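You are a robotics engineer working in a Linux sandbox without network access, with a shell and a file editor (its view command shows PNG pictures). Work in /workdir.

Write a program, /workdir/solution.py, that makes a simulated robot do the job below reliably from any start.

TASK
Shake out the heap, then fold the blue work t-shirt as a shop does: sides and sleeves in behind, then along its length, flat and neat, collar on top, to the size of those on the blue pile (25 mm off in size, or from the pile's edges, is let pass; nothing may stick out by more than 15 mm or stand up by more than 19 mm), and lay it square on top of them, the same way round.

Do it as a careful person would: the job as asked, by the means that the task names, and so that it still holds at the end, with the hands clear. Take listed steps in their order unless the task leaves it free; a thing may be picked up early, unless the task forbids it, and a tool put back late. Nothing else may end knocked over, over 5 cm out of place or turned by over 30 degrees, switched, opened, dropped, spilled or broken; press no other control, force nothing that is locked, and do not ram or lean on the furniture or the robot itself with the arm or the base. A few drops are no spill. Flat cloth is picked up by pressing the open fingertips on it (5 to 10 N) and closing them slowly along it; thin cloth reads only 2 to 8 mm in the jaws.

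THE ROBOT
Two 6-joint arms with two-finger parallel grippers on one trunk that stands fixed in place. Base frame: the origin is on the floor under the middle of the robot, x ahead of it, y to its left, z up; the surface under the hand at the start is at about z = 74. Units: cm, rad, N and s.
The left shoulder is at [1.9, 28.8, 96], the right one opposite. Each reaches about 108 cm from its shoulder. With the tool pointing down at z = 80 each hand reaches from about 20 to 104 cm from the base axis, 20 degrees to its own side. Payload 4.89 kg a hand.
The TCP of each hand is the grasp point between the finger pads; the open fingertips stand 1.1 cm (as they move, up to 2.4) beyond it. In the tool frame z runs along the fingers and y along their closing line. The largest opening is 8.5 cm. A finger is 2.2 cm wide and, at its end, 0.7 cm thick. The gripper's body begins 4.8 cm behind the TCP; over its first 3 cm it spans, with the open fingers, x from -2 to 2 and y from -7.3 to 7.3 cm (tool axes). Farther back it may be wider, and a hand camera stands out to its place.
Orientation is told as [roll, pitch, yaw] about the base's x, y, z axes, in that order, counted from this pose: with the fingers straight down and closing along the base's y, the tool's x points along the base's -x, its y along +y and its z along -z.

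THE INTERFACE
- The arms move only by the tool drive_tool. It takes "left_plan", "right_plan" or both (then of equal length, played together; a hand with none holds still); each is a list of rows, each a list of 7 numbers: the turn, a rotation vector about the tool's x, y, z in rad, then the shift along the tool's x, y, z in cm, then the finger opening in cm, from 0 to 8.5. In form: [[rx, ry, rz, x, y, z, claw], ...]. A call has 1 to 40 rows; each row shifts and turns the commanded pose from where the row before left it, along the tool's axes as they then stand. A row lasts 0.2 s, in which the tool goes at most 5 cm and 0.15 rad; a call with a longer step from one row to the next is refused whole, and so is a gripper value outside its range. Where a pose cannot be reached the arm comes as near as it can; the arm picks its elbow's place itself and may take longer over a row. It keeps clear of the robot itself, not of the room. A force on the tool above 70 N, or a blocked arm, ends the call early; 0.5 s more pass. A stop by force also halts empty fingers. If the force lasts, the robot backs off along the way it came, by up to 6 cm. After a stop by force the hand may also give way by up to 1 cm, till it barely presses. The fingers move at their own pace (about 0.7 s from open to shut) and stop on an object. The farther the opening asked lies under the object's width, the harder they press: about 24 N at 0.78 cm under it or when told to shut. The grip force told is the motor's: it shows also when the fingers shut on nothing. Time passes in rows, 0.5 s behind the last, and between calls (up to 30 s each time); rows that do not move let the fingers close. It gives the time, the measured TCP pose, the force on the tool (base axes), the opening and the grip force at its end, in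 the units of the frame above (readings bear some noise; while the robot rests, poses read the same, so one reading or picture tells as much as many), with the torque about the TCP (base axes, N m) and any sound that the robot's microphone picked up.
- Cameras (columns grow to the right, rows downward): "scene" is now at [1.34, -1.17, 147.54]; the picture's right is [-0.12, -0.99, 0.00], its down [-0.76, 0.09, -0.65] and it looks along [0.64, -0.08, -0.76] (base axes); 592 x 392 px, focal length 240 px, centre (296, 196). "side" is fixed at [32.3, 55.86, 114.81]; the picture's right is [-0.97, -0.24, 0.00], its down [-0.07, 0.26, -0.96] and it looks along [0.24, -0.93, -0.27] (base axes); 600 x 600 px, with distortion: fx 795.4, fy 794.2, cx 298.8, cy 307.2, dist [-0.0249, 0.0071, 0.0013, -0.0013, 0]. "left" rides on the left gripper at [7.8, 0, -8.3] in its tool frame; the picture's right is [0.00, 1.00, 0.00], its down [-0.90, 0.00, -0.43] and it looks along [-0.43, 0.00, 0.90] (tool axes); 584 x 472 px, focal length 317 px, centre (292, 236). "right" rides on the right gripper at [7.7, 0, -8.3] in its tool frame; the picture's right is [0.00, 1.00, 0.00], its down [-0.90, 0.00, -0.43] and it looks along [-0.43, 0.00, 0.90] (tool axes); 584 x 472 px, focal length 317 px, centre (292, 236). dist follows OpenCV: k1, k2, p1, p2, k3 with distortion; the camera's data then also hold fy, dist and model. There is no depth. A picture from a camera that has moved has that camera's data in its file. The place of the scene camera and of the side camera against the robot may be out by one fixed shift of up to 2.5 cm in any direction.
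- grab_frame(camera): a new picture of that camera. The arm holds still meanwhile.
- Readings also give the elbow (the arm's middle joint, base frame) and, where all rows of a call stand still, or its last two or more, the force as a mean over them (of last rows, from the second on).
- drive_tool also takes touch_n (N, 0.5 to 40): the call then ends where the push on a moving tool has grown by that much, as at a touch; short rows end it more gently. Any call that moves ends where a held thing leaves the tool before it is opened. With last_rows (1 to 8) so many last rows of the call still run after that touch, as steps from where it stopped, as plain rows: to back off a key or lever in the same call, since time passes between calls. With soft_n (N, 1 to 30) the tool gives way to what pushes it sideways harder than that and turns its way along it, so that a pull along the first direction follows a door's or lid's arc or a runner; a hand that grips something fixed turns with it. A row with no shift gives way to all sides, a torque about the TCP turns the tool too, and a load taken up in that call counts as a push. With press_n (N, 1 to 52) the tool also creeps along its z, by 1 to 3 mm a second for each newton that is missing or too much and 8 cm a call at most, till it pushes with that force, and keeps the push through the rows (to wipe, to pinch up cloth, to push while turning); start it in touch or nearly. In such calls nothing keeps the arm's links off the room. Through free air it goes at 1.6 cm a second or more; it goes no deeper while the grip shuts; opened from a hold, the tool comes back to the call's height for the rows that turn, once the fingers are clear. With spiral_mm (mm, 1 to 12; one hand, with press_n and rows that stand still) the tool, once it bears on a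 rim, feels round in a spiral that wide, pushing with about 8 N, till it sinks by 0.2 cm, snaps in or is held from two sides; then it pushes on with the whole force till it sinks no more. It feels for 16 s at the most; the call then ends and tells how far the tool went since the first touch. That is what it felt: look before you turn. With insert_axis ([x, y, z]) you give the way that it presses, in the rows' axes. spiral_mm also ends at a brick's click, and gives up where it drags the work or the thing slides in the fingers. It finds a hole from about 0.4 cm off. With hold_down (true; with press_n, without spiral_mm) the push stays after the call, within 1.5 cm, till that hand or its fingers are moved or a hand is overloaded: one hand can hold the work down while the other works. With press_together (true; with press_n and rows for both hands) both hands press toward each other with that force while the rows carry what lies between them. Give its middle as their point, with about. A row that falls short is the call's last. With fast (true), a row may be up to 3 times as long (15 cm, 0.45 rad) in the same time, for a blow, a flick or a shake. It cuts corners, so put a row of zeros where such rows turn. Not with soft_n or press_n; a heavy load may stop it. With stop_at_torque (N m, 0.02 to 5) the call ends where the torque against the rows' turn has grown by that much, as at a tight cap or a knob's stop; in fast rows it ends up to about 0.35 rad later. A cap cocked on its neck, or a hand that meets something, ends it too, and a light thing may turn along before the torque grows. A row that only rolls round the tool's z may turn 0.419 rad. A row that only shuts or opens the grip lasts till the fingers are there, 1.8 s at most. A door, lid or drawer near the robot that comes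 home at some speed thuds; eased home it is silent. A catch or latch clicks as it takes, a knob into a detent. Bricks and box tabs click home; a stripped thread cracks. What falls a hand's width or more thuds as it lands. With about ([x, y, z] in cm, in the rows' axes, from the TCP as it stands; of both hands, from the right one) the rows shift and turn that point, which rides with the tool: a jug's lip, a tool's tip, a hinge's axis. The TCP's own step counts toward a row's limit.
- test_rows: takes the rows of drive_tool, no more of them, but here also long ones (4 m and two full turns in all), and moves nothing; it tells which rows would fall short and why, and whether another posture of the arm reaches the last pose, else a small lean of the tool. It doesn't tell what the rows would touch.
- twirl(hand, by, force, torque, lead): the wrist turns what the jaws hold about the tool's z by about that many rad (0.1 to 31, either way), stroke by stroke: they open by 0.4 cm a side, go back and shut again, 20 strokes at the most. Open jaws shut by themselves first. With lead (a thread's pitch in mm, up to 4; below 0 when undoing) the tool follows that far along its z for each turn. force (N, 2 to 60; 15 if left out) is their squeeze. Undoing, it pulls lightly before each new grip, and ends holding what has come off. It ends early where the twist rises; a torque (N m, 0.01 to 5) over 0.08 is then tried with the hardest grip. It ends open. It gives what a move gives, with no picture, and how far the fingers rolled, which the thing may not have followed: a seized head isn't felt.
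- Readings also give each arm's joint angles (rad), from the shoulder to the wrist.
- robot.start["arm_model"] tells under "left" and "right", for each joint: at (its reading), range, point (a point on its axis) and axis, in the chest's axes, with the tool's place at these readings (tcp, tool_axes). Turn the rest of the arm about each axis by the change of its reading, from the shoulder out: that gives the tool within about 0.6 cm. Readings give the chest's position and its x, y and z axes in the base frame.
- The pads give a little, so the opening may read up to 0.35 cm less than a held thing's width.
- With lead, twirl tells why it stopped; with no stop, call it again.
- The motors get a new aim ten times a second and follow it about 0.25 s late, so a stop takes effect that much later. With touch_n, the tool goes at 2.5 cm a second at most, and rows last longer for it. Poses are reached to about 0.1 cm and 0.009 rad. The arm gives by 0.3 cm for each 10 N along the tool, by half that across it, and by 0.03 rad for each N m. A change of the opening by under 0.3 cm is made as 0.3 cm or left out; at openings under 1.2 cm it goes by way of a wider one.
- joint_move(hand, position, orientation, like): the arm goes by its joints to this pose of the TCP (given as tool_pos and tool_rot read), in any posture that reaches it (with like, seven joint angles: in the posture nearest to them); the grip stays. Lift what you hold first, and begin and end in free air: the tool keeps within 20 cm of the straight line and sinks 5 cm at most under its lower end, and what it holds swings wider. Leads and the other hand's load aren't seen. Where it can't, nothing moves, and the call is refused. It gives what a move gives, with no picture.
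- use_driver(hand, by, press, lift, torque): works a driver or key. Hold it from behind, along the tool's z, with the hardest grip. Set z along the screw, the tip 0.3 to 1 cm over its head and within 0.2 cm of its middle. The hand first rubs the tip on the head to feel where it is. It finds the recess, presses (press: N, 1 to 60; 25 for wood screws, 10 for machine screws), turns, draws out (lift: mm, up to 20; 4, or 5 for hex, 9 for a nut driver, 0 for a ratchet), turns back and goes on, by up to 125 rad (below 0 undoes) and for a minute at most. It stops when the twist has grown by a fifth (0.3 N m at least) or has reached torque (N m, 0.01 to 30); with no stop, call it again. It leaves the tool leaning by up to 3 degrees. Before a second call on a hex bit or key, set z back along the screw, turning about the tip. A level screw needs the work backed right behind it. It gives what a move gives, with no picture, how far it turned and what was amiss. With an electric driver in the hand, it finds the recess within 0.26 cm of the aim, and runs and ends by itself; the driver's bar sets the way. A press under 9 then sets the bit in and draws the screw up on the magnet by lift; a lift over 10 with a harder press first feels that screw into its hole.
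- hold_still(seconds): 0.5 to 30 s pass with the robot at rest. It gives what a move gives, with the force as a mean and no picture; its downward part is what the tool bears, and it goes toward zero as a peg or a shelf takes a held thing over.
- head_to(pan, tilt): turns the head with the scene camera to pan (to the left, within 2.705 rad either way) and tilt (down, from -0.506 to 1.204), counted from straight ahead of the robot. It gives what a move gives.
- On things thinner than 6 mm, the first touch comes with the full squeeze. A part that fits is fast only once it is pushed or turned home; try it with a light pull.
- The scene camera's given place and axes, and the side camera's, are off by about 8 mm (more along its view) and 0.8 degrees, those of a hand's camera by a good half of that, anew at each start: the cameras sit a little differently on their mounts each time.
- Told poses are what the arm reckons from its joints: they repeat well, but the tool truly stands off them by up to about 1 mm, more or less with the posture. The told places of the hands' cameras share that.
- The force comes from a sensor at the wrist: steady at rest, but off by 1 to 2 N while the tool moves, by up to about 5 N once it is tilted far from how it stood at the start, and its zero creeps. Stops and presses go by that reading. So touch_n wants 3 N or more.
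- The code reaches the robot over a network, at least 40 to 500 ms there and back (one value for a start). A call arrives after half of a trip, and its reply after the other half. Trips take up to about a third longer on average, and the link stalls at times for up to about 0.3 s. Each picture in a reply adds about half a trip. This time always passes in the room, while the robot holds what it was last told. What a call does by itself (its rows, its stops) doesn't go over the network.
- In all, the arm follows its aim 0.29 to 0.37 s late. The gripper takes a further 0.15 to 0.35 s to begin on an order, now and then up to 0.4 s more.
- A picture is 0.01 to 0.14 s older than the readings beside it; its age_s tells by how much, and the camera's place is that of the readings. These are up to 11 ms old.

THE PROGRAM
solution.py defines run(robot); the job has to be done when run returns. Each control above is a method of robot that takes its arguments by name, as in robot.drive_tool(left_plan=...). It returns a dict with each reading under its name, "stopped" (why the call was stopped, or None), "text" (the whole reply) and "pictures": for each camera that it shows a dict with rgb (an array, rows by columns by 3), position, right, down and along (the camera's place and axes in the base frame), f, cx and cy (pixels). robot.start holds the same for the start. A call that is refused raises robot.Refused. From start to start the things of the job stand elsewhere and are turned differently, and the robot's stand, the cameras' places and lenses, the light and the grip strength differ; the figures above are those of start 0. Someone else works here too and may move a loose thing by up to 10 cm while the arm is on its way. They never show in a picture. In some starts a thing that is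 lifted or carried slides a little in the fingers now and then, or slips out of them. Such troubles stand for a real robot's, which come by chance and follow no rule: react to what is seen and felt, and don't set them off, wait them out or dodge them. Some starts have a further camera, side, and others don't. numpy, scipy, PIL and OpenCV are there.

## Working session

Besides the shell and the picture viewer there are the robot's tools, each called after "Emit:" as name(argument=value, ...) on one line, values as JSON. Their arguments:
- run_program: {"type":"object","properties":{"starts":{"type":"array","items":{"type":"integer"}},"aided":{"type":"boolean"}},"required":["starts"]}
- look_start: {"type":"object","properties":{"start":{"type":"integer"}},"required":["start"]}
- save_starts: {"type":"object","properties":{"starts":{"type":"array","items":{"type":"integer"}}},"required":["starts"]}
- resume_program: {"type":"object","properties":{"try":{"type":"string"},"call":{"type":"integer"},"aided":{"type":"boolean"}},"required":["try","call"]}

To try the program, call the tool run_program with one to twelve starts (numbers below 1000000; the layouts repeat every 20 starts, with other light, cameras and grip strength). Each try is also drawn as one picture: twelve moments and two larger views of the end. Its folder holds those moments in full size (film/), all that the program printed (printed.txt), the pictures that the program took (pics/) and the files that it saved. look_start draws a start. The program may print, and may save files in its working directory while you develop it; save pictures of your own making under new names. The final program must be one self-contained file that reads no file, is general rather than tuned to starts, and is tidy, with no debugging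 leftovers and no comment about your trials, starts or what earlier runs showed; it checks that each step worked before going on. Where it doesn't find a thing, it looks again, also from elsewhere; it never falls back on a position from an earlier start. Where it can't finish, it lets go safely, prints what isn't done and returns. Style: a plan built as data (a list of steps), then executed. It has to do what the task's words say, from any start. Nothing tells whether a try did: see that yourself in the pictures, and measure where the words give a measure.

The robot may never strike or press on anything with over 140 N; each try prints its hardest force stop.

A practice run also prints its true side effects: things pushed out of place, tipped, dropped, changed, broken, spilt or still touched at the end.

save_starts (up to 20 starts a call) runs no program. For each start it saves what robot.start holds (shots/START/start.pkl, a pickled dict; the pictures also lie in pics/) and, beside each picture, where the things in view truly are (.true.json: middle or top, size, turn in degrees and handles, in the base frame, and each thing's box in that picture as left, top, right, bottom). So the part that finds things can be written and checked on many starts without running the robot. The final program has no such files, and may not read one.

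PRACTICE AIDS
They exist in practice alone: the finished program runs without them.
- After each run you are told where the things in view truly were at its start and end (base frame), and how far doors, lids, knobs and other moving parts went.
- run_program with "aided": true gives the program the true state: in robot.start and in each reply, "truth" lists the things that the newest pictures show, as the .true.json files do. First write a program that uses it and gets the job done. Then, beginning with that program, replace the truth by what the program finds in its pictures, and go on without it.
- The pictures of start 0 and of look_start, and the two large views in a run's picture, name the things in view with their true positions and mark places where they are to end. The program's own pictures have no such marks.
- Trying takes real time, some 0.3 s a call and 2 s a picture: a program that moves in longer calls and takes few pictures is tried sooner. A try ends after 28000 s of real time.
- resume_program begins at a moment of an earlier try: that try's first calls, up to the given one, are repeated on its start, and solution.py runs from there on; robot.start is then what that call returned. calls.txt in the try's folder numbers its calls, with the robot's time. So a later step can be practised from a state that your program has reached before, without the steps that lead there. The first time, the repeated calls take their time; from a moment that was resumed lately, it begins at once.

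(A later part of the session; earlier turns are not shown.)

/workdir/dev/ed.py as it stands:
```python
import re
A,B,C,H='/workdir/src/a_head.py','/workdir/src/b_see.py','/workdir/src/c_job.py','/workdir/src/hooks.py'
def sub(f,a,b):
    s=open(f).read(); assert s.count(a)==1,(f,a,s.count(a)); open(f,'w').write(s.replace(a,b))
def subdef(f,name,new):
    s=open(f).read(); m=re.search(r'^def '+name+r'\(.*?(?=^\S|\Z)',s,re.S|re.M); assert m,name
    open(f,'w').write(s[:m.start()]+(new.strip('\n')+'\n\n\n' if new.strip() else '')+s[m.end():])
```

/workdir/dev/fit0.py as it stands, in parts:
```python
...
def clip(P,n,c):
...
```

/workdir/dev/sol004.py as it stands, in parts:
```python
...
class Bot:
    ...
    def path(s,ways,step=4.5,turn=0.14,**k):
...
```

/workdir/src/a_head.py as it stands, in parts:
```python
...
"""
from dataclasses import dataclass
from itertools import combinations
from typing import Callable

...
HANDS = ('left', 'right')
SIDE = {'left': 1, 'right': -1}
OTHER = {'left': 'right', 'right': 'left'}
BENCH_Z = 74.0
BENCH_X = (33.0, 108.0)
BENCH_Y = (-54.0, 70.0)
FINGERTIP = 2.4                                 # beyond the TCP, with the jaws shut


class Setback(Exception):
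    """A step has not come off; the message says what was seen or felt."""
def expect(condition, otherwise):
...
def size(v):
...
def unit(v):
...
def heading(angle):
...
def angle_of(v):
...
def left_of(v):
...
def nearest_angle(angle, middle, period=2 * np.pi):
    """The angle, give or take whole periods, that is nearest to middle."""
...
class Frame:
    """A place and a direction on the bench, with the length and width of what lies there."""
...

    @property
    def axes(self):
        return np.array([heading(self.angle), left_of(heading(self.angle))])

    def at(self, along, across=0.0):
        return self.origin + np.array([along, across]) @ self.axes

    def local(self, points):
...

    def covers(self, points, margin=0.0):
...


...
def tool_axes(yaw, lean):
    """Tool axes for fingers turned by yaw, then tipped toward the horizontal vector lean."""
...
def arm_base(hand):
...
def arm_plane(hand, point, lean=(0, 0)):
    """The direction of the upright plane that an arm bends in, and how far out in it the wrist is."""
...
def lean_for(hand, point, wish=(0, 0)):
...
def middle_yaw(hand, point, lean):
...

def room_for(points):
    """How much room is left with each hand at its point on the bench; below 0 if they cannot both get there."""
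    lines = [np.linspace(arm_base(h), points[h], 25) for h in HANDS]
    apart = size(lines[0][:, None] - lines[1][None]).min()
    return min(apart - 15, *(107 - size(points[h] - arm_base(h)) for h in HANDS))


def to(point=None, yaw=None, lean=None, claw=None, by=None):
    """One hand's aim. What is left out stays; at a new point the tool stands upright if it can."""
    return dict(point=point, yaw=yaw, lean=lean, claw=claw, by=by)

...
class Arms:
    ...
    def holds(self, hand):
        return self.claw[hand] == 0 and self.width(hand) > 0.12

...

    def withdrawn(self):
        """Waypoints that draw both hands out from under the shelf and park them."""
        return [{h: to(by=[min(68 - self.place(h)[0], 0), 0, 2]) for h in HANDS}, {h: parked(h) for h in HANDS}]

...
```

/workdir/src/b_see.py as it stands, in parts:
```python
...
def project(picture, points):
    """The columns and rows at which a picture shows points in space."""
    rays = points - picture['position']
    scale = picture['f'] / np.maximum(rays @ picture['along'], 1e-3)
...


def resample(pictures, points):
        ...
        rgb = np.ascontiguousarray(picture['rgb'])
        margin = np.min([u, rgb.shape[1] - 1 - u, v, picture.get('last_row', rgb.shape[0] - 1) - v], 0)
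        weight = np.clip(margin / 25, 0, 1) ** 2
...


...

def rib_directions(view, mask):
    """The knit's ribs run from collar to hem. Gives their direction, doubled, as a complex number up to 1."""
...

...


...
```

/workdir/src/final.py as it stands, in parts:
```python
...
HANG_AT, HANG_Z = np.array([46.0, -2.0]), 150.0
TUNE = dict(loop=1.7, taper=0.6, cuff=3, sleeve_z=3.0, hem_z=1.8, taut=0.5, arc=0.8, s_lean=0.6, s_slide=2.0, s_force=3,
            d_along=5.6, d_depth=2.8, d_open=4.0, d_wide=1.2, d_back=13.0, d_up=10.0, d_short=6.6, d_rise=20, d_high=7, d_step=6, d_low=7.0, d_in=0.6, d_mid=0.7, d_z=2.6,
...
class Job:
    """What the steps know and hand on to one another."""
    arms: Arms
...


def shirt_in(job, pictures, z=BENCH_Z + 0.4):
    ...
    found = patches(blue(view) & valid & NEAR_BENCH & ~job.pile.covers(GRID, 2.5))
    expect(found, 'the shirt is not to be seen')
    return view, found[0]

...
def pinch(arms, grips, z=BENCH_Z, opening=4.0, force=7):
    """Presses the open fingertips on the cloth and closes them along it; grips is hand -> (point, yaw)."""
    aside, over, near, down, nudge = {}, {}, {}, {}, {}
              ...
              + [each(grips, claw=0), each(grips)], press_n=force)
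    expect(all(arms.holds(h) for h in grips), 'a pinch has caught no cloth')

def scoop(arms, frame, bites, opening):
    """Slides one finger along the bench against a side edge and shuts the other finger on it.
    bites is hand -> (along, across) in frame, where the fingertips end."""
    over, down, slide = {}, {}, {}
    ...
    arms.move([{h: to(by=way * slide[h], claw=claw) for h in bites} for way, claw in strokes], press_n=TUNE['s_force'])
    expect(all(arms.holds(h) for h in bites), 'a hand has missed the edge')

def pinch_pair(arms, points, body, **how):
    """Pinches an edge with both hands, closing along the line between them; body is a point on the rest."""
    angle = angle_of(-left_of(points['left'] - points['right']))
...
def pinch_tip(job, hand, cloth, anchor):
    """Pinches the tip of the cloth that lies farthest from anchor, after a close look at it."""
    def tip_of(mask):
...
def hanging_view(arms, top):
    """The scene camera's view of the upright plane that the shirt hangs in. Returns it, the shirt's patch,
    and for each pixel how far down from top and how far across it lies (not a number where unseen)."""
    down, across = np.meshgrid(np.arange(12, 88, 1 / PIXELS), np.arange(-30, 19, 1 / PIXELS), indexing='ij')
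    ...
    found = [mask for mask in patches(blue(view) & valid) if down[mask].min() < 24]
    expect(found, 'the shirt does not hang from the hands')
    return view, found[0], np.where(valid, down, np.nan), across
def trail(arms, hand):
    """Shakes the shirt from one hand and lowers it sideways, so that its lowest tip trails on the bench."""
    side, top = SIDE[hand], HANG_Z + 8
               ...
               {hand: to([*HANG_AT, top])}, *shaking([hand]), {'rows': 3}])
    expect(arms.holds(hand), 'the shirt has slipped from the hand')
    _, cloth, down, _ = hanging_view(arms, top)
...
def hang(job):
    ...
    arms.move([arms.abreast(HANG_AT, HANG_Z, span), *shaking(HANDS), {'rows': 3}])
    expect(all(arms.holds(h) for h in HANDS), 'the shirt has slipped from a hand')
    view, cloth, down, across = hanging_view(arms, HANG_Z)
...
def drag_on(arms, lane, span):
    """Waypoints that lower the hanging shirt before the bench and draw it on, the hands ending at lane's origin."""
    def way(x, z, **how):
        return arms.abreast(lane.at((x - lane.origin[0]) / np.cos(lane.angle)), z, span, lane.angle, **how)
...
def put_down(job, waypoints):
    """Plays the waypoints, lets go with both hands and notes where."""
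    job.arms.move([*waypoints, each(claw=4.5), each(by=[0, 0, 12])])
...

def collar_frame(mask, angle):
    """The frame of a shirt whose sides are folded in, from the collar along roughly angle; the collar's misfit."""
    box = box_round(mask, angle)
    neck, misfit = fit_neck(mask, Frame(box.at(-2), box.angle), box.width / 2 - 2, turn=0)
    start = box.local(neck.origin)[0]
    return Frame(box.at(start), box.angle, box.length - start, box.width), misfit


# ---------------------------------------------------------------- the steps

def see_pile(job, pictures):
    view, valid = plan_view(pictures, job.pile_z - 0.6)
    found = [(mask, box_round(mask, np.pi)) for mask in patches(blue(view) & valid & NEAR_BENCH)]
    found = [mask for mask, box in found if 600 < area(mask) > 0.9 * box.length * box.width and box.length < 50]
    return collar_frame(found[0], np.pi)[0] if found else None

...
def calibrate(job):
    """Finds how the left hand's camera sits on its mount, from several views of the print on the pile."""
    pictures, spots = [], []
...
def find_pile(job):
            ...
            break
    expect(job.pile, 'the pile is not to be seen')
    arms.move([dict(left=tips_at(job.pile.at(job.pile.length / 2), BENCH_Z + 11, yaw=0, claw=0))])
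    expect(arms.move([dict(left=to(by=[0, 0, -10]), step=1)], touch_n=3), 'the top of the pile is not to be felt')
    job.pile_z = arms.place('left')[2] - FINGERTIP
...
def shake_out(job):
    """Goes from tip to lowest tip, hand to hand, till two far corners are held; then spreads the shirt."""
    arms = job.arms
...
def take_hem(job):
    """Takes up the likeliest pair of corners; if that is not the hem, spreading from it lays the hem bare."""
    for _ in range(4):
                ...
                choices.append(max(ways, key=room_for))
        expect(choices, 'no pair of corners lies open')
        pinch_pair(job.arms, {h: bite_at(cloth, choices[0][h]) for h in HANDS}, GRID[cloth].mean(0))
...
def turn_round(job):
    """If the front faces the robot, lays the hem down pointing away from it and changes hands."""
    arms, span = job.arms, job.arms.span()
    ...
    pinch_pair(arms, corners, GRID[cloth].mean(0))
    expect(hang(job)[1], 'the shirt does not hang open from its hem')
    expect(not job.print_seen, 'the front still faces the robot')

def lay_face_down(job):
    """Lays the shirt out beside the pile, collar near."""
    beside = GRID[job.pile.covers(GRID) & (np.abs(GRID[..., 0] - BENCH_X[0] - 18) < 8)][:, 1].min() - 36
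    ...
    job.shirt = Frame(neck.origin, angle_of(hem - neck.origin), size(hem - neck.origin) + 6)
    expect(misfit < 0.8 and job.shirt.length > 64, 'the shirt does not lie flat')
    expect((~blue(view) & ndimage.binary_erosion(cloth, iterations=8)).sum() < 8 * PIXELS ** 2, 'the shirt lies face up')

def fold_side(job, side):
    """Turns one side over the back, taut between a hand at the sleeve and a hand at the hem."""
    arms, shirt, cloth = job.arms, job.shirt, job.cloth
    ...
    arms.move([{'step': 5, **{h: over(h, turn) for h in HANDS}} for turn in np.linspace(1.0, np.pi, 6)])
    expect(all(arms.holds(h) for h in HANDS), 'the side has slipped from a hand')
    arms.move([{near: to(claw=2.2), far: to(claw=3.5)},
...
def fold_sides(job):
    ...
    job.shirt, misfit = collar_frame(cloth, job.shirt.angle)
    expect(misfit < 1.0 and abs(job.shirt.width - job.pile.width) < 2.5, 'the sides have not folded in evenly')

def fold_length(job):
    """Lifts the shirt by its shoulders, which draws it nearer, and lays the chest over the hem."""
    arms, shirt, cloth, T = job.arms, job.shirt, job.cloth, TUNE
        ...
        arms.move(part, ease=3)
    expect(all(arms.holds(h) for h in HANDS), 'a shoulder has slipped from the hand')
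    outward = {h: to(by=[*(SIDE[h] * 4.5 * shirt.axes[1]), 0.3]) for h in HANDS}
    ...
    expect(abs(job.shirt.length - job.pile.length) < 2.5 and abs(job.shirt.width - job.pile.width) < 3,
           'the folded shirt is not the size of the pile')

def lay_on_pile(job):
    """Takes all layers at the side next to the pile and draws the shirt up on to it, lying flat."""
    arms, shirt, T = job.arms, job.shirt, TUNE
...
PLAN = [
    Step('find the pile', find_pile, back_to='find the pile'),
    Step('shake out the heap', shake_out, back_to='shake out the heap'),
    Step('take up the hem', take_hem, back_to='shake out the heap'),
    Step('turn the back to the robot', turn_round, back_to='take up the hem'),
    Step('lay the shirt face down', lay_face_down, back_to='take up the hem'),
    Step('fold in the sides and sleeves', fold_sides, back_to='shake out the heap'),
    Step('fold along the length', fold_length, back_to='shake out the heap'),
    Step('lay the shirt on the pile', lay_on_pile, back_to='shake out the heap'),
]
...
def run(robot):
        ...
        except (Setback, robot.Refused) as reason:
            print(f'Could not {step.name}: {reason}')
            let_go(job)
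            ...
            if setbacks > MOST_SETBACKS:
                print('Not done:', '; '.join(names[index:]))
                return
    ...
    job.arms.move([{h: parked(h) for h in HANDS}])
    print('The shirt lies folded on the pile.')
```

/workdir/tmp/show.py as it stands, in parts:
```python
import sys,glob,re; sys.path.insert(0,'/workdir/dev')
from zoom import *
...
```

View /workdir/tmp/a.png

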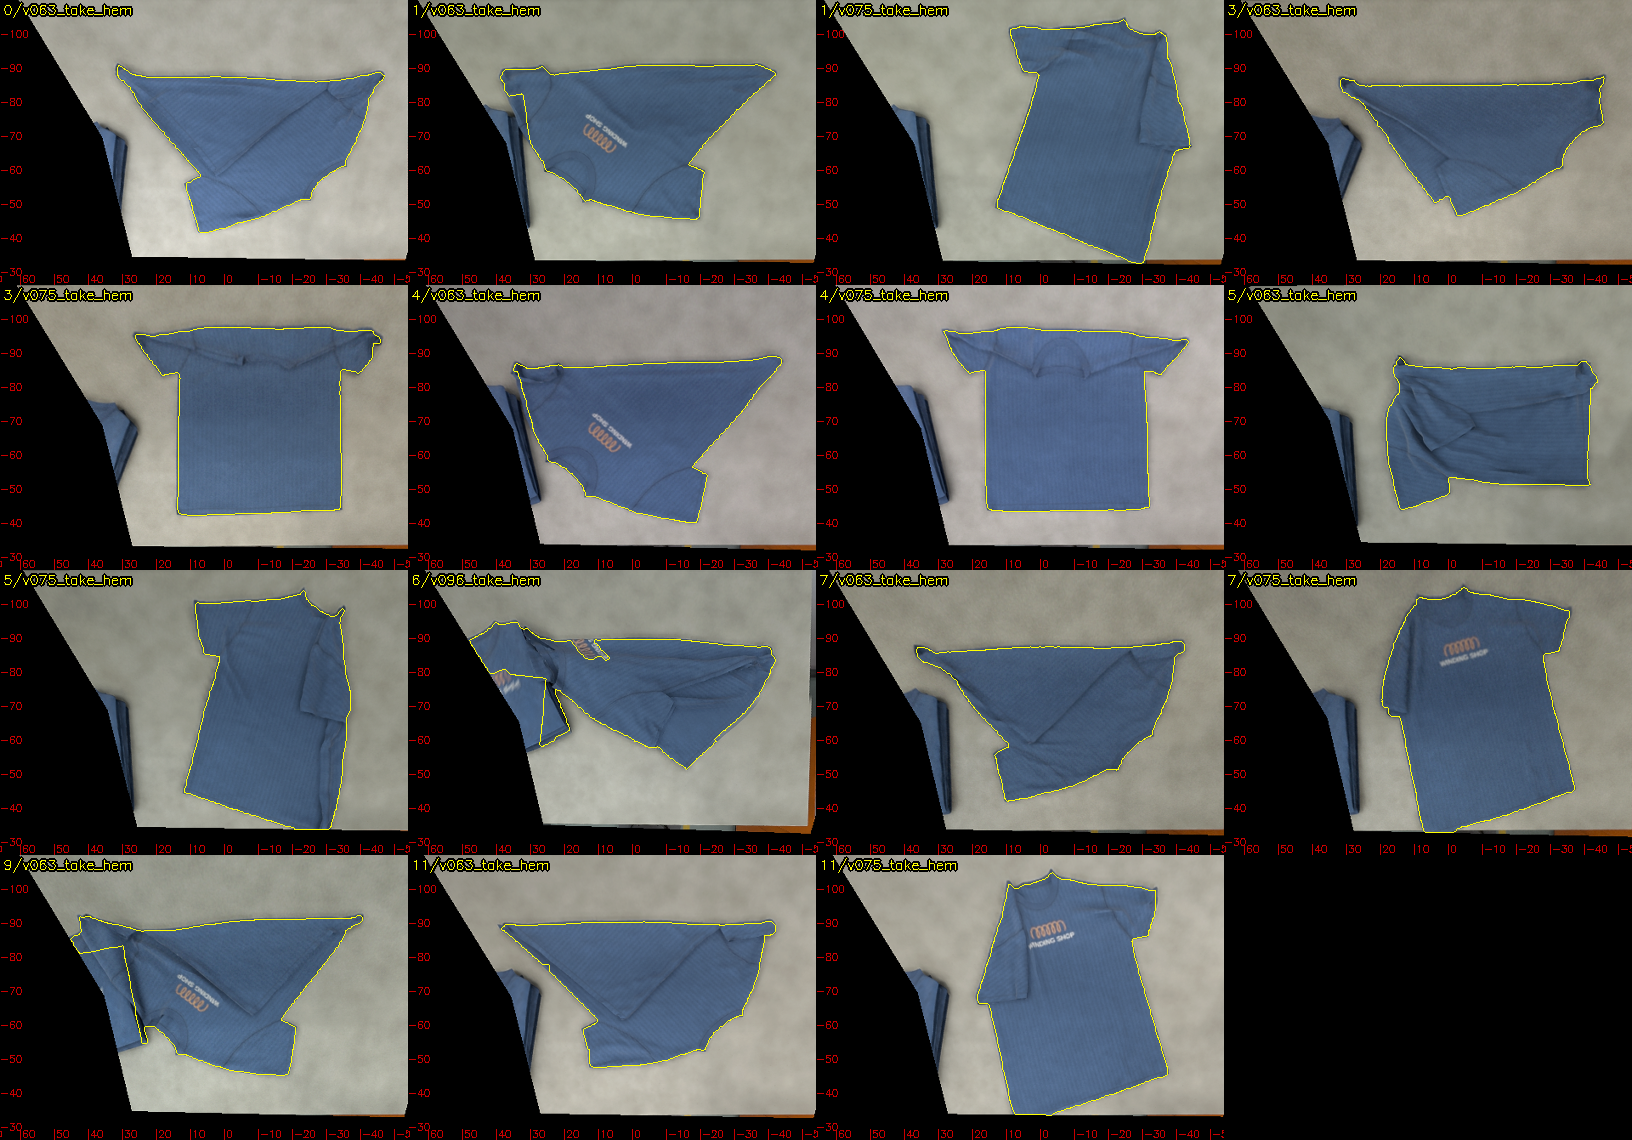

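```bash
cd /workdir; cp src/c_job.py tmp/c_job_019.py; cp src/a_head.py tmp/a_head_019.py; cp src/b_see.py tmp/b_see_019.py; cp src/hooks.py tmp/hooks_019.py
cat > src/c_job.py <<'EOF'
# ---------------------------------------------------------------- handling cloth

HANG_AT, HANG_Z = np.array([46.0, -2.0]), 150.0
TUNE = dict(loop=1.3, taper=0.6, cuff=3, sleeve_z=3.0, hem_z=1.8, taut=0.5, arc=0.8, flat=0, s_lean=0.6, s_slide=2.0, s_force=3,
            d_along=5.6, d_depth=2.8, d_open=4.0, d_wide=1.2, d_back=13.0, d_up=10.0, d_short=10.6, d_rise=20, d_high=11, d_step=10, d_low=7.0, d_in=0.6, d_mid=0.7, d_z=2.6,
            g_along=3.5, g_depth=3.6, g_open=5.0, f_bite=1.6, f_in=4.0, f_open=5.0, g_up=9.0, g_end=4.5, g_z=2.6, g_rim=2.8, g_dx=-0.4, g_dy=1.7, l_lean=(0, 0), r_lean=(0, -0.7))
ONE_CORNER = 0.6                                # jaws wider than this hold more than one corner
ALL_LAYERS = 0.5                                # jaws narrower than this hold only part of a folded shirt


@dataclass
class Job:
    """What the steps know and hand on to one another."""
    arms: Arms
    pile: Frame = None
    pile_z: float = BENCH_Z + 3
    shirt: Frame = None
    cloth: np.ndarray = None                    # where the shirt was last seen in the plan view
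    corners: dict = None                        # where each hand is to take it up
    just_held: np.ndarray = None
    depth: float = 60.0                         # how far down it last hung
    by_hem: bool = False
    print_seen: bool = False
    print_at: np.ndarray = None                 # along and across, on the folded shirt
    on_pile: bool = False
    setbacks: int = 0


def shirt_in(job, pictures, z=BENCH_Z + 0.4):
    """The plan view of some pictures, and the shirt's patch in it, which is empty if they do not show it."""
    view, valid = plan_view(pictures, z)
    valid &= NEAR_BENCH & ~job.pile.covers(GRID, 2.5)
    for camera in (picture['position'] for picture in pictures):
        valid &= ~job.pile.covers(GRID + (camera[:2] - GRID) * (job.pile_z - z) / (camera[2] - z), 2)
    return view, max(patches(blue(view) & valid), key=area, default=np.zeros_like(valid))


def survey(job, z=BENCH_Z + 0.4):
    """Looks for the shirt from over the middle of the bench and, failing that, from farther left."""
    pictures = []
    for y in (-9, 32):
        pictures += look_down(job.arms, (53, y))
        view, job.cloth = shirt_in(job, pictures, z)
        if area(job.cloth) > 150:
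            return view, job.cloth
    raise Setback('the shirt is not to be seen on the bench')


def can_pinch(job, points):
    """Whether points are on the bench, in reach and clear of the pile."""
    reach = np.min([size(points - arm_base(h)) for h in HANDS], 0)
    return (points > [BENCH_X[0] + 0.5, BENCH_Y[0] + 4]).all(-1) & (reach < 106) & ~job.pile.covers(points, 4.5)


def press_and_close(arms, grips, z, opening, force):
    """Presses the open fingertips on the cloth and closes them along it; grips is hand -> (point, yaw)."""
    aside, over, near, down, nudge = {}, {}, {}, {}, {}
    for hand, (point, yaw) in grips.items():
        lean = lean_for(hand, [*point, z + 3])
        if size(lean) > 0.01:                   # both fingertips have to stay level with the bench
            radial = nearest_angle(angle_of(lean), yaw, np.pi)
            yaw = radial + np.clip(yaw - radial, -0.8, 0.8)
            lean = heading(yaw) * (lean @ lean) / (heading(yaw) @ lean)
        tilt = size(lean)
        low = tips_at(point + unit(lean) * min(3 * tilt, 1) * 0.8 * np.cos(tilt),
                      z + 0.75 - 0.75 * (opening / 7) ** 2 * np.cos(tilt) + 1.1 * np.sin(tilt), lean)['point']
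        aside[hand] = to([min(point[0], 70), SIDE[hand] * max(SIDE[hand] * point[1], 16), z + 28], yaw, claw=opening)
        over[hand], near[hand], down[hand] = (to(np.add(low, [0, 0, up]), yaw, lean, opening) for up in (11, 2, 0))
        nudge[hand] = np.r_[0.12 * heading(yaw), 0]
    arms.move([aside] * (len(grips) - 1) + [over, near, {**down, 'rows': 2}])
    closing = [opening, opening, *np.linspace(opening, 1.2, 5)[1:]]
    arms.move([{h: to(by=nudge[h] * (-1) ** k, claw=claw) for h in grips} for k, claw in enumerate(closing)]
              + [each(grips, claw=0), each(grips)], press_n=force)


def pinch(arms, grips, body, z=BENCH_Z, opening=4.0, force=7, least=EMPTY):
    """Pinches the cloth. A hand whose jaws close to less than least tries again, nearer to the point body."""
    for tries_left in (2, 1, 0):
        press_and_close(arms, grips, z, opening, force)
        grips = {h: (point + unit(body - point), yaw) for h, (point, yaw) in grips.items() if arms.width(h) <= least}
        if not (grips and tries_left):
            break
        arms.move([each(grips, claw=opening), each(grips, by=[0, 0, 5])])
    expect(all(arms.holds(h) for h in grips), 'a pinch has caught no cloth')


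def slide_and_close(arms, frame, bites, opening):
    """Slides one finger along the bench against a side edge and shuts the other finger on it.
    bites is hand -> (along, across) in frame, where the fingertips end."""
    over, down, slide = {}, {}, {}
    for h, bite in bites.items():
        inward, point = -np.sign(bite[1]) * frame.axes[1], frame.at(*bite)
        lean = lean_for(h, [*point, BENCH_Z + 3], TUNE['s_lean'] * inward)
        middle = middle_yaw(h, point, lean)
        yaw = np.clip(nearest_angle(frame.angle + np.pi, -SIDE[h] * np.pi / 2), middle - 2.9, middle + 2.9)
        lowest = min((tool_axes(yaw, lean) @ [x, y * (opening / 2 + 0.7), FINGERTIP - 1.3 * (opening / 8.5) ** 2])[2]
                     for x in (-1.1, 1.1) for y in (-1, 1))
        low = np.r_[tips_at(point - TUNE['s_slide'] * inward, 0, lean)['point'][:2], BENCH_Z + 0.15 - lowest]
        over[h], down[h] = to(low + [*(-2 * inward), 9], yaw, lean, opening), to(low, yaw, lean, opening)
        slide[h] = np.r_[inward, 0]
    arms.move([{h: to([min(over[h]['point'][0], 70), SIDE[h] * 20 - 8, 105], over[h]['yaw'], claw=opening) for h in bites},
               over, {**down, 'step': 3}, {}])
    strokes = [(0, opening)] + [(TUNE['s_slide'] / 3, opening)] * 3 + [(0.12, claw) for claw in np.linspace(opening, 1.2, 4)[1:]] + [(0, 0)] * 2
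    arms.move([{h: to(by=way * slide[h], claw=claw) for h in bites} for way, claw in strokes], press_n=TUNE['s_force'])


def slip_out(ways, opening):
    """Waypoints that open the jaws, draw them out from the cloth and lift them; ways is hand -> vector."""
    return [each(ways, claw=opening), {'rows': 3, **{h: to(by=[*way, 0.35]) for h, way in ways.items()}},
            each(ways, by=[0, 0, 12], lean=(0, 0))]


def scoop(arms, frame, bites, opening, least=EMPTY):
    """Takes hold of side edges. A hand whose jaws close to less than least tries again, farther in."""
    for tries_left in (1, 0):
        slide_and_close(arms, frame, bites, opening)
        bites = {h: (along, across - 0.6 * np.sign(across)) for h, (along, across) in bites.items() if arms.width(h) <= least}
        if not (bites and tries_left):
            break
        arms.move(slip_out({h: 4 * np.sign(across) * frame.axes[1] for h, (_, across) in bites.items()}, opening))
    expect(all(arms.holds(h) for h in bites), 'a hand has missed the edge')


def pinch_pair(arms, points, body):
    """Pinches an edge with both hands, closing along the line between them; body is a point on the rest."""
    angle = angle_of(-left_of(points['left'] - points['right']))
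    spin = np.pi * ((body - points['left']) @ heading(angle) > 0)
    grips = {}
    for h in HANDS:
        yaw = angle - SIDE[h] * spin
        arms.half_turn[h] = SIDE[h] * np.pi * (abs(yaw - arm_plane(h, points[h])[0]) > 3.5)
        grips[h] = points[h], yaw + arms.half_turn[h]
    pinch(arms, grips, body)


def farthest_tip(job, cloth, anchor):
    points = GRID[cloth & can_pinch(job, GRID)]
    expect(len(points), 'no tip of the shirt lies free')
    return points[np.argmax(size(points - anchor))]


def pinch_tip(job, hand, cloth, anchor):
    """Pinches the tip of the cloth that lies farthest from anchor, after a close look at it."""
    tip = farthest_tip(job, cloth, anchor)
    slant = np.clip((size(tip - arm_base(hand)) - 72) / 35, 0, 0.7)
    job.arms.move([{hand: camera_aim([tip[0] - 30 * np.tan(slant), np.clip(tip[1], -36, 47), BENCH_Z + 30], 0.26 + slant)}])
    _, close = shirt_in(job, [hand_picture(job.arms, hand)], BENCH_Z + 0.7)
    close &= can_pinch(job, GRID)
    if area(close & (size(GRID - tip) < 11)) > 2:
        cloth, tip = close, farthest_tip(job, close & (size(GRID - tip) < 11), anchor)
    job.arms.half_turn[hand] = 0.0
    yaw = nearest_angle(angle_of(tip - anchor) + np.pi / 2, 0, np.pi)
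    pinch(job.arms, {hand: (bite_at(cloth & can_pinch(job, GRID), tip, 1.8), yaw)}, GRID[cloth].mean(0), opening=4.5)


def shaking(hands):
    return [each(hands, by=[0, 0, -14]), each(hands, by=[0, 0, 14])] * 2


def hanging_view(arms, top):
    """The scene camera's view of the upright plane that the shirt hangs in. Returns it, the shirt's patch,
    and for each pixel how far down from top and how far across it lies (not a number where unseen)."""
    down, across = np.meshgrid(np.arange(12, 88, 1 / PIXELS), np.arange(-30, 19, 1 / PIXELS), indexing='ij')
    view, valid = resample([arms.picture('scene')],
                           np.dstack([np.full(down.shape, HANG_AT[0]), HANG_AT[1] + across, top - FINGERTIP - down]))
    found = [mask for mask in patches(blue(view) & valid) if down[mask].min() < 24]
    expect(found, 'the shirt does not hang from the hands')
    return view, found[0], np.where(valid, down, np.nan), across


def trail(arms, hand):
    """Shakes the shirt from one hand and lowers it sideways, so that its lowest tip trails on the bench."""
    side, top = SIDE[hand], HANG_Z + 8
    arms.move([{hand: to(by=[0, 0, 8]), OTHER[hand]: to(by=[0, 0, 8], claw=4.5)},
               {hand: to([52, (arms.place(hand)[1] + HANG_AT[1]) / 2, 122], 0), OTHER[hand]: parked(OTHER[hand])},
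               {hand: to([*HANG_AT, top])}, *shaking([hand]), {'rows': 3}])
    expect(arms.holds(hand), 'the shirt has slipped from the hand')
    _, cloth, down, _ = hanging_view(arms, top)
    start, end = (-20, 21) if hand == 'left' else (9, -32)
    z = min(BENCH_Z + np.nanmax(down[cloth]) + 7, top)
    arms.move([{hand: to([50, start, z])}, {'rows': 2},
               {hand: to([58, end, max(z - 46, BENCH_Z + 10)], lean=(0, -0.4 * side)), 'step': 7}])


def hang(job):
    """Hangs the shirt taut between the hands, shakes it, and sees how it hangs."""
    arms = job.arms
    span = np.clip(arms.span() - 3, 24, 64)
    arms.move([each(by=[0, 0, 10]), arms.abreast(HANG_AT + [9, 0], 108, span), arms.abreast(HANG_AT, HANG_Z, span)])
    arms.move([{'step': 1, **{h: to(by=[0, SIDE[h] * (82 - span) / 2, 0]) for h in HANDS}}], touch_n=3.5)
    span = arms.span() - 1.2
    arms.move([arms.abreast(HANG_AT, HANG_Z, span), *shaking(HANDS), {'rows': 3}])
    expect(all(arms.holds(h) for h in HANDS), 'the shirt has slipped from a hand')
    view, cloth, down, across = hanging_view(arms, HANG_Z)
    shoulders = [np.nanmax(down[cloth & (np.abs(across - lane) < 2)], initial=0) for lane in (-16, 16)]
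    body = (np.abs(across) < 15) & (down < 48)
    upright = abs(np.angle(rib_directions(view, cloth)[body].mean())) < 0.3
    job.depth = np.nanmax(down[cloth])
    job.by_hem = 39.5 < span < 51.5 and 58 < job.depth < 78 and min(shoulders) > 49 and cloth[body].mean() > 0.95 and upright
    job.print_seen = area(cloth & ~blue(view) & (np.abs(across) < 12)) > 8


def drag_on(arms, lane, span, short, high):
    """Waypoints that lower the hanging shirt before the bench and draw it on, the hands ending at lane's
    origin. They stay high over the bench till they are short of the end."""
    def way(x, z, **how):
        return arms.abreast(lane.at((x - lane.origin[0]) / np.cos(lane.angle)), z, span, lane.angle, **how)

    before, end = BENCH_X[0] - 6, lane.origin[0]
    return [way(before, HANG_Z, step=8), {'rows': 2}, way(before, HANG_Z - 20), way(before + 18, BENCH_Z + 22, step=8),
            way(end - short, BENCH_Z + high, spin=0.4, step=8), way(end, BENCH_Z + 3.9, spin=0, step=5)]


def put_down(job, waypoints):
    """Plays the waypoints, lets go with both hands and notes where."""
    job.arms.move([*waypoints, each(claw=4.5), each(by=[0, 0, 12])])
    job.just_held = np.array([job.arms.place(h)[:2] for h in HANDS])
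    job.arms.move(job.arms.withdrawn())


def spread(job):
    """Lays the hanging shirt out on the bench; the left hand comes down only beyond the pile."""
    span = job.arms.span()
    lane = Frame(np.array([0, max(-13, span / 2 - 42)]), 0.0)
    in_the_way = GRID[job.pile.covers(GRID) & (GRID[..., 1] < lane.origin[1] + span / 2 + 6)]
    lane.origin[0] = min(max(BENCH_X[0] + job.depth + 10, in_the_way[:, 0].max(initial=78) + 12), 101)
    put_down(job, drag_on(job.arms, lane, span, short=5, high=11))


# ---------------------------------------------------------------- the pile

def see_pile(job, pictures):
    """The frame of the neat rectangle of cloth that the pictures show; once the pile is known, of one like it."""
    view, valid = plan_view(pictures, job.pile_z - 0.6)
    for mask in patches(blue(view) & valid & NEAR_BENCH):
        box, known = box_round(mask, np.pi), job.pile
        if 600 < area(mask) > 0.9 * box.length * box.width and box.length < 50:
            seen = collar_frame(mask, np.pi)[0]
            if known is None or (size(seen.middle - known.middle) < 22
                                 and max(abs(seen.length - known.length), abs(seen.width - known.width)) < 1.6):
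                return seen
    return None


def over_pile(job):
    return look_down(job.arms, job.pile.middle, (0.02, 0.5))


def look_at_pile(job):
    """Measures the pile anew; the last measure stands while the shirt lies on or against the pile."""
    if not job.on_pile:
        job.pile = see_pile(job, over_pile(job)) or job.pile


def calibrate(job):
    """Finds how the left hand's camera sits on its mount, from several views of the print on the pile."""
    pictures, spots = [], []
    for offset, tilt, yaw in (((0, 0, 46), 0.5, 0), ((0, 0, 46), 0.1, 0), ((0, -30, 46), 0.15, 0), ((0, -6, 24), 0.4, 0),
                              ((0, -6, 24), 0.1, -1.5), ((-12, -20, 44), -0.25, -1.5), ((6, -6, 44), 0.2, -2.6),
                              ((0, -4, 44), 0.3, -1.3)):
        job.arms.move([dict(left=camera_aim(np.r_[job.pile.middle, job.pile_z] + offset, tilt, yaw))])
        picture = job.arms.picture('left')
        picture['last_row'] = picture['cy'] + 0.2 * picture['f']
        view, valid = plan_view([picture], job.pile_z)
        spot = print_spot(view, valid & job.pile.covers(GRID, -4))
        if spot is not None and valid[size(GRID - spot) < 8].all():
            pictures.append(picture)
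            spots.append(np.r_[spot, job.pile_z])

    def misfit(guess):
        errors = [project(remounted(p, guess), np.r_[guess[6:], job.pile_z]) - project(p, s) for p, s in zip(pictures, spots)]
        return np.r_[np.ravel(errors) / 0.5, guess[:6] / [0.5, 0.5, 0.8, 0.008, 0.008, 0.008]]

    if len(pictures) >= 4:
        job.arms.mount_error['left'] = optimize.least_squares(misfit, np.r_[np.zeros(6), spots[0][:2]]).x[:6]


# ---------------------------------------------------------------- the steps

def find_pile(job):
    arms, job.pile = job.arms, None
    arms.call('head_to', pan=0.0, tilt=0.8)
    for y in (40, 15, -15):
        job.pile = job.pile or see_pile(job, look_down(arms, (53, y)))
    expect(job.pile, 'the pile is not to be seen')
    arms.move([dict(left=tips_at(job.pile.middle, BENCH_Z + 11, yaw=0, claw=0))])
    expect(arms.move([dict(left=to(by=[0, 0, -10]), step=1)], touch_n=3), 'the top of the pile is not to be felt')
    job.pile_z = arms.place('left')[2] - FINGERTIP
    arms.move([dict(left=to(by=[0, 0, 10], claw=4))])
    calibrate(job)


def take_first_tip(job):
    """Pinches the shirt at a tip, another one after each setback, or off the pile. Returns which hand has it."""
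    try:
        _, cloth = survey(job)
    except Setback:
        expect(job.on_pile, 'the shirt is not to be seen')
        pinch(job.arms, {'left': (job.pile.at(job.pile.length - 5), 0)}, job.pile.middle, z=job.pile_z + 0.7, opening=5)
        return 'left'
    anchor = GRID[cloth].mean(0) + 25 * heading(2.4 * job.setbacks) * (job.setbacks > 0)
    hand = 'left' if farthest_tip(job, cloth, anchor)[1] > 10 else 'right'
    if hand == 'right':
        job.arms.move([dict(left=parked('left'))])
    pinch_tip(job, hand, cloth, anchor)
    return hand


def shake_out(job):
    """Goes from tip to lowest tip, hand to hand, till two far corners are held; then spreads the shirt."""
    arms, hand = job.arms, take_first_tip(job)
    job.on_pile = False
    for turn in range(4):
        trail(arms, hand)
        thin, anchor = arms.width(hand) < ONE_CORNER, arms.place(hand)[:2]
        _, cloth = shirt_in(job, [arms.picture('scene')])
        hand = OTHER[hand]
        pinch_tip(job, hand, cloth & (SIDE[hand] * (GRID[..., 1] - anchor[1]) > 17), anchor)
        if turn > 0 and thin:
            break
    hang(job)
    spread(job)


def take_hem(job):
    """Takes up the likeliest pair of corners; if that is not the hem, spreading from it lays the hem bare."""
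    for tries_left in (3, 2, 1, 0):
        job.just_held = np.array(list(job.corners.values()))
        pinch_pair(job.arms, job.corners, GRID[job.cloth].mean(0))
        hang(job)
        if job.by_hem or not tries_left:
            return
        spread(job)
        corners_lie_open(job)


def turn_round(job):
    """If the front faces the robot, lays the hem down pointing away from it and changes hands."""
    arms, span = job.arms, job.arms.span()
    if not job.print_seen:
        return
    put_down(job, [arms.abreast((53, -22), 145, span - 2, 0.7, step=9), arms.abreast((55, -25), 113, span, 0.9, step=8),
                   arms.abreast((61, -17), 92, span, 1.3, 1.0, step=7), arms.abreast((64, 0), 77.6, span, np.pi / 2, 0, step=6)])
    _, cloth = survey(job)
    corners = {h: bite_at(cloth, held + [0, 3] + 3 * unit(held - job.just_held.mean(0)))
               for h, held in zip(HANDS, job.just_held[::-1])}
    pinch_pair(arms, corners, GRID[cloth].mean(0))
    hang(job)


def lay_face_down(job):
    """Lays the shirt out beside the pile, collar near."""
    beside = GRID[job.pile.covers(GRID) & (np.abs(GRID[..., 0] - BENCH_X[0] - 18) < 8)][:, 1].min(initial=32) - 36
    lane = Frame(np.array([BENCH_X[0] + 66.5, -4.0]), np.arctan2(-4 - beside, 47))
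    put_down(job, drag_on(job.arms, lane, job.arms.span(), short=15, high=8))
    job.shirt, job.just_held = lane, None


def fold_side(job, side):
    """Turns one side over the back, taut between a hand at the sleeve and a hand at the hem."""
    arms, shirt, cloth = job.arms, job.shirt, job.cloth
    far, near = HANDS[::side]
    outward = side * shirt.axes[1]
    sleeve = TUNE['cuff'] + max(range(12, 20), key=lambda along: edge(shirt, cloth, along, side))
    hem = far_end(shirt, cloth, side * 20) - 1.8
    along = {near: sleeve, far: hem}
    crease = {near: job.pile.width / 2 + TUNE['loop'], far: job.pile.width / 2 + TUNE['loop'] - TUNE['taper']}
    reach = {h: edge(shirt, cloth, along[h], side) - 1.4 - crease[h] for h in HANDS}

    def take(hand):
        point = shirt.at(along[hand], side * (crease[hand] + reach[hand]))
        pinch(arms, {hand: (point, shirt.angle)}, shirt.middle, opening=3.5)

    def over(hand, turn):
        low, lean, taut = (TUNE['sleeve_z'], 0.8, -1) if hand == near else (TUNE['hem_z'], 0, 1)
        point = shirt.at(along[hand] + taut * TUNE['taut'] * np.sin(turn), side * (crease[hand] + reach[hand] * np.cos(turn)))
        z = TUNE['arc'] * reach[hand] * np.sin(turn) + low * turn / np.pi
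        if TUNE['flat'] and hand == near and turn > np.pi / 2:
            z = TUNE['flat'] + (TUNE['arc'] * reach[hand] - TUNE['flat']) * np.sin(turn) ** 6
        return tips_at(point, BENCH_Z + z, outward * lean)

    arms.move([{far: parked(far)}])
    take(near)
    arms.move([{near: tips_at(shirt.at(sleeve, side * 23), BENCH_Z + max(crease[near] + reach[near] - 23, 4), outward * 0.8)},
               {far: to([*shirt.at(hem - 22, side * 34), BENCH_Z + 22], shirt.angle)}])
    take(far)
    arms.move([{'step': 5, **{h: over(h, turn) for h in HANDS}} for turn in np.linspace(1.0, np.pi, 6)])
    expect(all(arms.holds(h) for h in HANDS), 'the side has slipped from a hand')
    arms.move([{near: to(claw=2.2), far: to(claw=3.5)},
               {near: to(by=[*(-3 * outward), 2.5]), far: to(by=[*(-2 * outward), 0.4]), 'rows': 2}, each(by=[0, 0, 9]),
               *arms.withdrawn()])


def fold_length(job):
    """Lifts the shirt by its shoulders, which draws it nearer, and lays the chest over the hem."""
    arms, shirt, cloth, T = job.arms, job.shirt, job.cloth, TUNE
    grip = T['d_along']
    scoop(arms, shirt, {h: (grip, SIDE[h] * (edge(shirt, cloth, grip + 1, SIDE[h]) - T['d_depth'])) for h in HANDS}, T['d_open'])
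    arms.half_turn = {h: 0.0 for h in HANDS}
    span = size(arms.tip('left') - arms.tip('right')) + 2 * T['d_wide']

    def way(along, up, spin, inward=T['d_mid'], step=6):
        return arms.abreast(shirt.at(along), BENCH_Z + FINGERTIP + up, span, shirt.angle, spin * np.pi, inward, step=step)

    end, low = 2 * job.pile.length - T['d_short'], T['d_low']
    parts = [[way(grip - 1, 4, 0.95, 0.6), way(grip - T['d_back'], T['d_up'], 0.8), way(grip - T['d_back'] + 2, T['d_up'] + 2, 0.45), way(grip - T['d_back'] + 10, low + 2, 0.15)],
             [way(grip + 10, low, 0.05), way(end - T['d_rise'], low, 0)],
             [way(end - 8, T['d_high'], 0, step=T['d_step']), way(end - 2.5, (T['d_high'] + T['d_z']) / 2, 0, step=T['d_step']), way(end, T['d_z'], 0, T['d_in'], 3)]]
    for part in (parts if T.get('split') else [sum(parts, [])]):
        arms.move(part, ease=3)
    expect(all(arms.holds(h) for h in HANDS), 'a shoulder has slipped from the hand')
    arms.move(slip_out({h: SIDE[h] * 4.5 * shirt.axes[1] for h in HANDS}, 2.6) + arms.withdrawn())


def lay_on_pile(job):
    """Takes all layers at the side next to the pile and draws the shirt up on to it, lying flat."""
    arms, shirt, T = job.arms, job.shirt, TUNE
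    if T.get('look', 1):
        look_at_pile(job)
    pile = job.pile
    goal = Frame(pile.at((pile.length - shirt.length) / 2 + T['g_dx'], T['g_dy']), nearest_angle(pile.angle, shirt.angle))
    along = max(2 * shirt.length - 65.3, 7) + T['g_along']
    side = edge(shirt, job.cloth, along, -1)
    lanes = [lane for lane in np.arange(T['f_in'] - side, 0) if size(goal.at(shirt.length - 2, lane) - arm_base('right')) < 103]
    lane = lanes[0] if lanes else 0.0
    bites = {'left': (along, T['g_rim'] - side), 'right': (far_end(shirt, job.cloth, lane) - T['f_bite'], lane)}
    arms.move([dict(left=parked('left'))])
    pinch(arms, {'right': (shirt.at(*bites['right']), nearest_angle(shirt.angle + np.pi / 2, np.pi / 2))}, shirt.middle,
          z=BENCH_Z + 0.7, opening=T['f_open'], force=8, least=ALL_LAYERS)
    scoop(arms, shirt, {'left': (along, T['g_depth'] - side)}, T['g_open'], least=ALL_LAYERS)
    yaws, leans = {h: arms.state(h)[3] for h in HANDS}, {'left': np.array(T['l_lean']), 'right': np.array(T['r_lean'])}

    def way(part, short, z, step=4):
        frame = Frame(shirt.origin + part * (goal.at(0, short) - shirt.origin), shirt.angle + part * (goal.angle - shirt.angle))
        return {'step': step, **{h: tips_at(frame.at(*bites[h]), z, leans[h] @ frame.axes * min(part / 0.3, 1),
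                                            yaw=yaws[h] + frame.angle - shirt.angle) for h in HANDS}}

    top, job.on_pile = job.pile_z, True
    parts = [[way(0.06, 16, BENCH_Z + 4, 2), way(0.3, 16, top + T['g_up']), way(1, 16, top + T['g_up'])],
             [way(1, 7, top + (T['g_up'] + T['g_end']) / 2), way(1, 0.6, top + T['g_end'], 2), way(1, 0, top + T['g_z'], 1)]]
    for part in (parts if T.get('split') else [sum(parts, [])]):
        arms.move(part, ease=3)
    arms.move(slip_out({'left': -2.5 * pile.axes[1], 'right': 2 * pile.axes[0]}, 3.5) + [dict(right=to([45, 0, 110], 0))])


def let_go(job):
    """Sets down whatever is held, and takes the hands clear."""
    arms = job.arms
    holding = [h for h in HANDS if arms.holds(h)]
    carried = any(arms.place(h)[2] > BENCH_Z + 20 or arms.place(h)[0] < BENCH_X[0] + 3 for h in holding)
    free = [h for h in HANDS if h not in holding]
    half = min(arms.span() / 2, 20) * (len(holding) - 1)
    lower = [{h: to([x, SIDE[h] * half - 12, z], 0) for h in holding} for x, z in ((44, 125), (48, 145), (56, 115), (74, 82))]

    def clear(hands):
        arms.move([each(hands, claw=4.5), {h: to(by=[0, 0, 10 * (arms.place(h)[2] < 100)]) for h in hands}])
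        arms.move(arms.withdrawn(hands))

    if carried and free:
        succeeds(job, lambda _: clear(free))
    if carried and not (not free and arms.place('left')[2] > HANG_Z - 20 and succeeds(job, spread)):
        succeeds(job, lambda _: arms.move(lower))
    succeeds(job, lambda _: clear(HANDS))


# ---------------------------------------------------------------- the checks

def pile_is_measured(job):
    job.pile = see_pile(job, over_pile(job))
    expect(job.pile, 'the pile is not where it was seen')


def corners_lie_open(job):
    """Chooses the corners to take up next."""
    view, cloth = survey(job)
    for score, ends in corner_pairs(view, cloth, job.just_held):
        bites = np.array([bite_at(cloth, end) for end in ends])
        job.corners = max((dict(zip(HANDS, order)) for order in (bites, bites[::-1])), key=room_for)
        if score > 0.6 and room_for(job.corners) > 0 and can_pinch(job, bites).all():
            return
    raise Setback('no pair of corners lies open')


def hangs_by_hem(job):
    expect(job.by_hem and all(job.arms.holds(h) for h in HANDS), 'the shirt does not hang open from its hem')


def back_faces_robot(job):
    hangs_by_hem(job)
    expect(not job.print_seen, 'the front still faces the robot')


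def lies_face_down(job):
    view, cloth = survey(job)
    lane = Frame(job.shirt.origin, job.shirt.angle)
    neck, misfit = fit_neck(cloth, Frame(lane.at(lane.local(GRID[cloth])[:, 0].min()), lane.angle), 18, turn=1)
    end = far_end(lane, cloth, 0, 6) - 6
    hem = lane.at(end, (edge(lane, cloth, end, 1) - edge(lane, cloth, end, -1)) / 2)
    job.shirt = Frame(neck.origin, angle_of(hem - neck.origin), size(hem - neck.origin) + 6)
    sides = [edge(job.shirt, cloth, along, side) for along in range(34, 60, 4) for side in (1, -1)]
    expect(misfit < 0.9 and job.shirt.length > 64.5 and np.ptp(sides) < 2.5 and min(sides) > 21.5, 'the shirt does not lie flat')
    expect(area(~blue(view) & ndimage.binary_erosion(cloth, iterations=8)) < 8, 'the shirt lies face up')


def side_is_in(job, side):
    _, cloth = survey(job, BENCH_Z + 0.7)
    fold = np.array([edge(job.shirt, cloth, along, side) for along in range(8, 60, 2)])
    expect(np.abs(fold - job.pile.width / 2 - 0.3).max() < 2.2, 'the side has not folded in evenly')


def lies_as_strip(job):
    _, cloth = survey(job, BENCH_Z + 0.7)
    strip, misfit = collar_frame(cloth, nearest_angle(job.shirt.angle, 0, np.pi))
    expect(misfit < 1.0 and strip.length > 64 and abs(strip.width - job.pile.width) < 2.5, 'the sides have not folded in evenly')
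    job.shirt = strip


def lies_folded(job):
    view, cloth = survey(job, BENCH_Z + 1.5)
    folded, misfit = collar_frame(cloth, nearest_angle(job.shirt.angle, np.pi, np.pi))
    spot = print_spot(view, ndimage.binary_erosion(cloth, iterations=8))
    expect(misfit < 1.0 and spot is not None, 'collar and print do not lie on top')
    job.shirt, job.print_at = folded, folded.local(spot)
    expect(abs(folded.length - job.pile.length) < 2.5 and abs(folded.width - job.pile.width) < 3,
           'the folded shirt is not the size of the pile')


def lies_on_pile(job):
    view, valid = plan_view(over_pile(job), job.pile_z + 1.8)
    found = [mask for mask in patches(blue(view) & valid & NEAR_BENCH) if (mask & job.pile.covers(GRID, -8)).any()]
    expect(found and job.pile.covers(GRID[found[0]], 2.6).all(), 'the shirt juts out from the pile')


# ---------------------------------------------------------------- the plan

@dataclass
class Step:
    name: str
    do: Callable
    check: Callable
    back_to: str                                # where to go on if what the step starts from is lost


PLAN = [
    Step('find the pile', find_pile, pile_is_measured, 'find the pile'),
    Step('shake out the heap', shake_out, corners_lie_open, 'shake out the heap'),
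    Step('take up the hem', take_hem, hangs_by_hem, 'shake out the heap'),
    Step('turn the back to the robot', turn_round, back_faces_robot, 'take up the hem'),
    Step('lay the shirt face down', lay_face_down, lies_face_down, 'take up the hem'),
    Step('fold in one side and sleeve', partial(fold_side, side=1), partial(side_is_in, side=1), 'shake out the heap'),
    Step('fold in the other side and sleeve', partial(fold_side, side=-1), lies_as_strip, 'shake out the heap'),
    Step('fold along the length', fold_length, lies_folded, 'shake out the heap'),
    Step('lay the shirt on the pile', lay_on_pile, lies_on_pile, 'shake out the heap'),
]
NAMES = [step.name for step in PLAN]
MOST_SETBACKS, MOST_SECONDS = 12, 1000


def succeeds(job, action):
    try:
        action(job)
    except (Setback, job.arms.robot.Refused):
        return False
    return True


def step_to_resume(job, index, failed_before):
    """After a setback: the same step once more, if what it starts from is still there, or else an earlier one."""
    if index > 0:
        succeeds(job, look_at_pile)
    while PLAN[index].back_to != NAMES[index] and (failed_before or not succeeds(job, PLAN[index - 1].check)):
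        index, failed_before = NAMES.index(PLAN[index].back_to), False
    return index


def run(robot):
    job, index, last_failed = Job(Arms(robot)), 0, None
    while index < len(PLAN):
        step = PLAN[index]
        try:
            step.do(job)
            step.check(job)
            index += 1
        except (Setback, robot.Refused) as reason:
            print(f'Could not {step.name}: {reason}')
            let_go(job)
            job.setbacks += 1
            if job.setbacks > MOST_SETBACKS or job.arms.reading['t'] > MOST_SECONDS:
                print('Not done:', '; '.join(NAMES[index:]))
                return
            failed, index = index, step_to_resume(job, index, index == last_failed)
            last_failed = index if index == failed else None
    succeeds(job, lambda _: job.arms.move([{h: parked(h) for h in HANDS}]))
    print('The shirt lies folded on the pile.')
EOF
python - <<'EOF'
import sys; sys.path.insert(0,'/workdir/dev')
from ed import *
sub(A,"from dataclasses import dataclass\n","from dataclasses import dataclass\nfrom functools import partial\n")
sub(A,"FINGERTIP = 2.4                                 # beyond the TCP, with the jaws shut\n","FINGERTIP = 2.4                                 # beyond the TCP, with the jaws shut\nEMPTY = 0.12                                    # shut jaws that read less hold nothing\n")
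sub(A,"self.width(hand) > 0.12","self.width(hand) > EMPTY")
sub(A,"    def at(self, along, across=0.0):","    @property\n    def middle(self):\n        return self.at(self.length / 2)\n\n    def at(self, along, across=0.0):")
subdef(A,'room_for','''
def room_for(points):
    """How much room is left with each hand at its point on the bench; below 0 if they cannot both get there."""
    lines = []
    for h in HANDS:
        lean = lean_for(h, [*points[h], BENCH_Z + 3])
        lines.append(np.linspace(arm_base(h), points[h] - 24.2 * np.sin(size(lean)) * unit(lean), 25))
    apart = size(lines[0][:, None] - lines[1][None]).min()
    return min(apart - 17, *(107 - size(points[h] - arm_base(h)) for h in HANDS))
''')
sub(A,'''    def withdrawn(self):
        """Waypoints that draw both hands out from under the shelf and park them."""
        return [{h: to(by=[min(68 - self.place(h)[0], 0), 0, 2]) for h in HANDS}, {h: parked(h) for h in HANDS}]''','''    def withdrawn(self, hands=HANDS):
        """Waypoints that draw the hands out from under the shelf and park them."""
        return [{h: to(by=[min(68 - self.place(h)[0], 0), 0, 2]) for h in hands}, {h: parked(h) for h in hands}]''')
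sub(B,"def rib_directions(view, mask):",'''def collar_frame(mask, angle):
    """The frame of a shirt whose sides are folded in, from the collar along roughly angle; the collar's misfit."""
    box = box_round(mask, angle)
    neck, misfit = fit_neck(mask, Frame(box.at(-2), box.angle), box.width / 2 - 2, turn=0)
    start = box.local(neck.origin)[0]
    return Frame(box.at(start), box.angle, box.length - start, box.width), misfit


def print_spot(view, mask):
    """The middle of the orange print within a mask, if it shows there."""
    warm = np.clip((view[..., 0] - view[..., 2]) / (view.sum(2) + 30) + 0.03, 0, None) * mask
    return (GRID * warm[..., None]).sum((0, 1)) / warm.sum() if warm.sum() > 5 else None


def rib_directions(view, mask):''')
EOF
```

```text
(no output)
```

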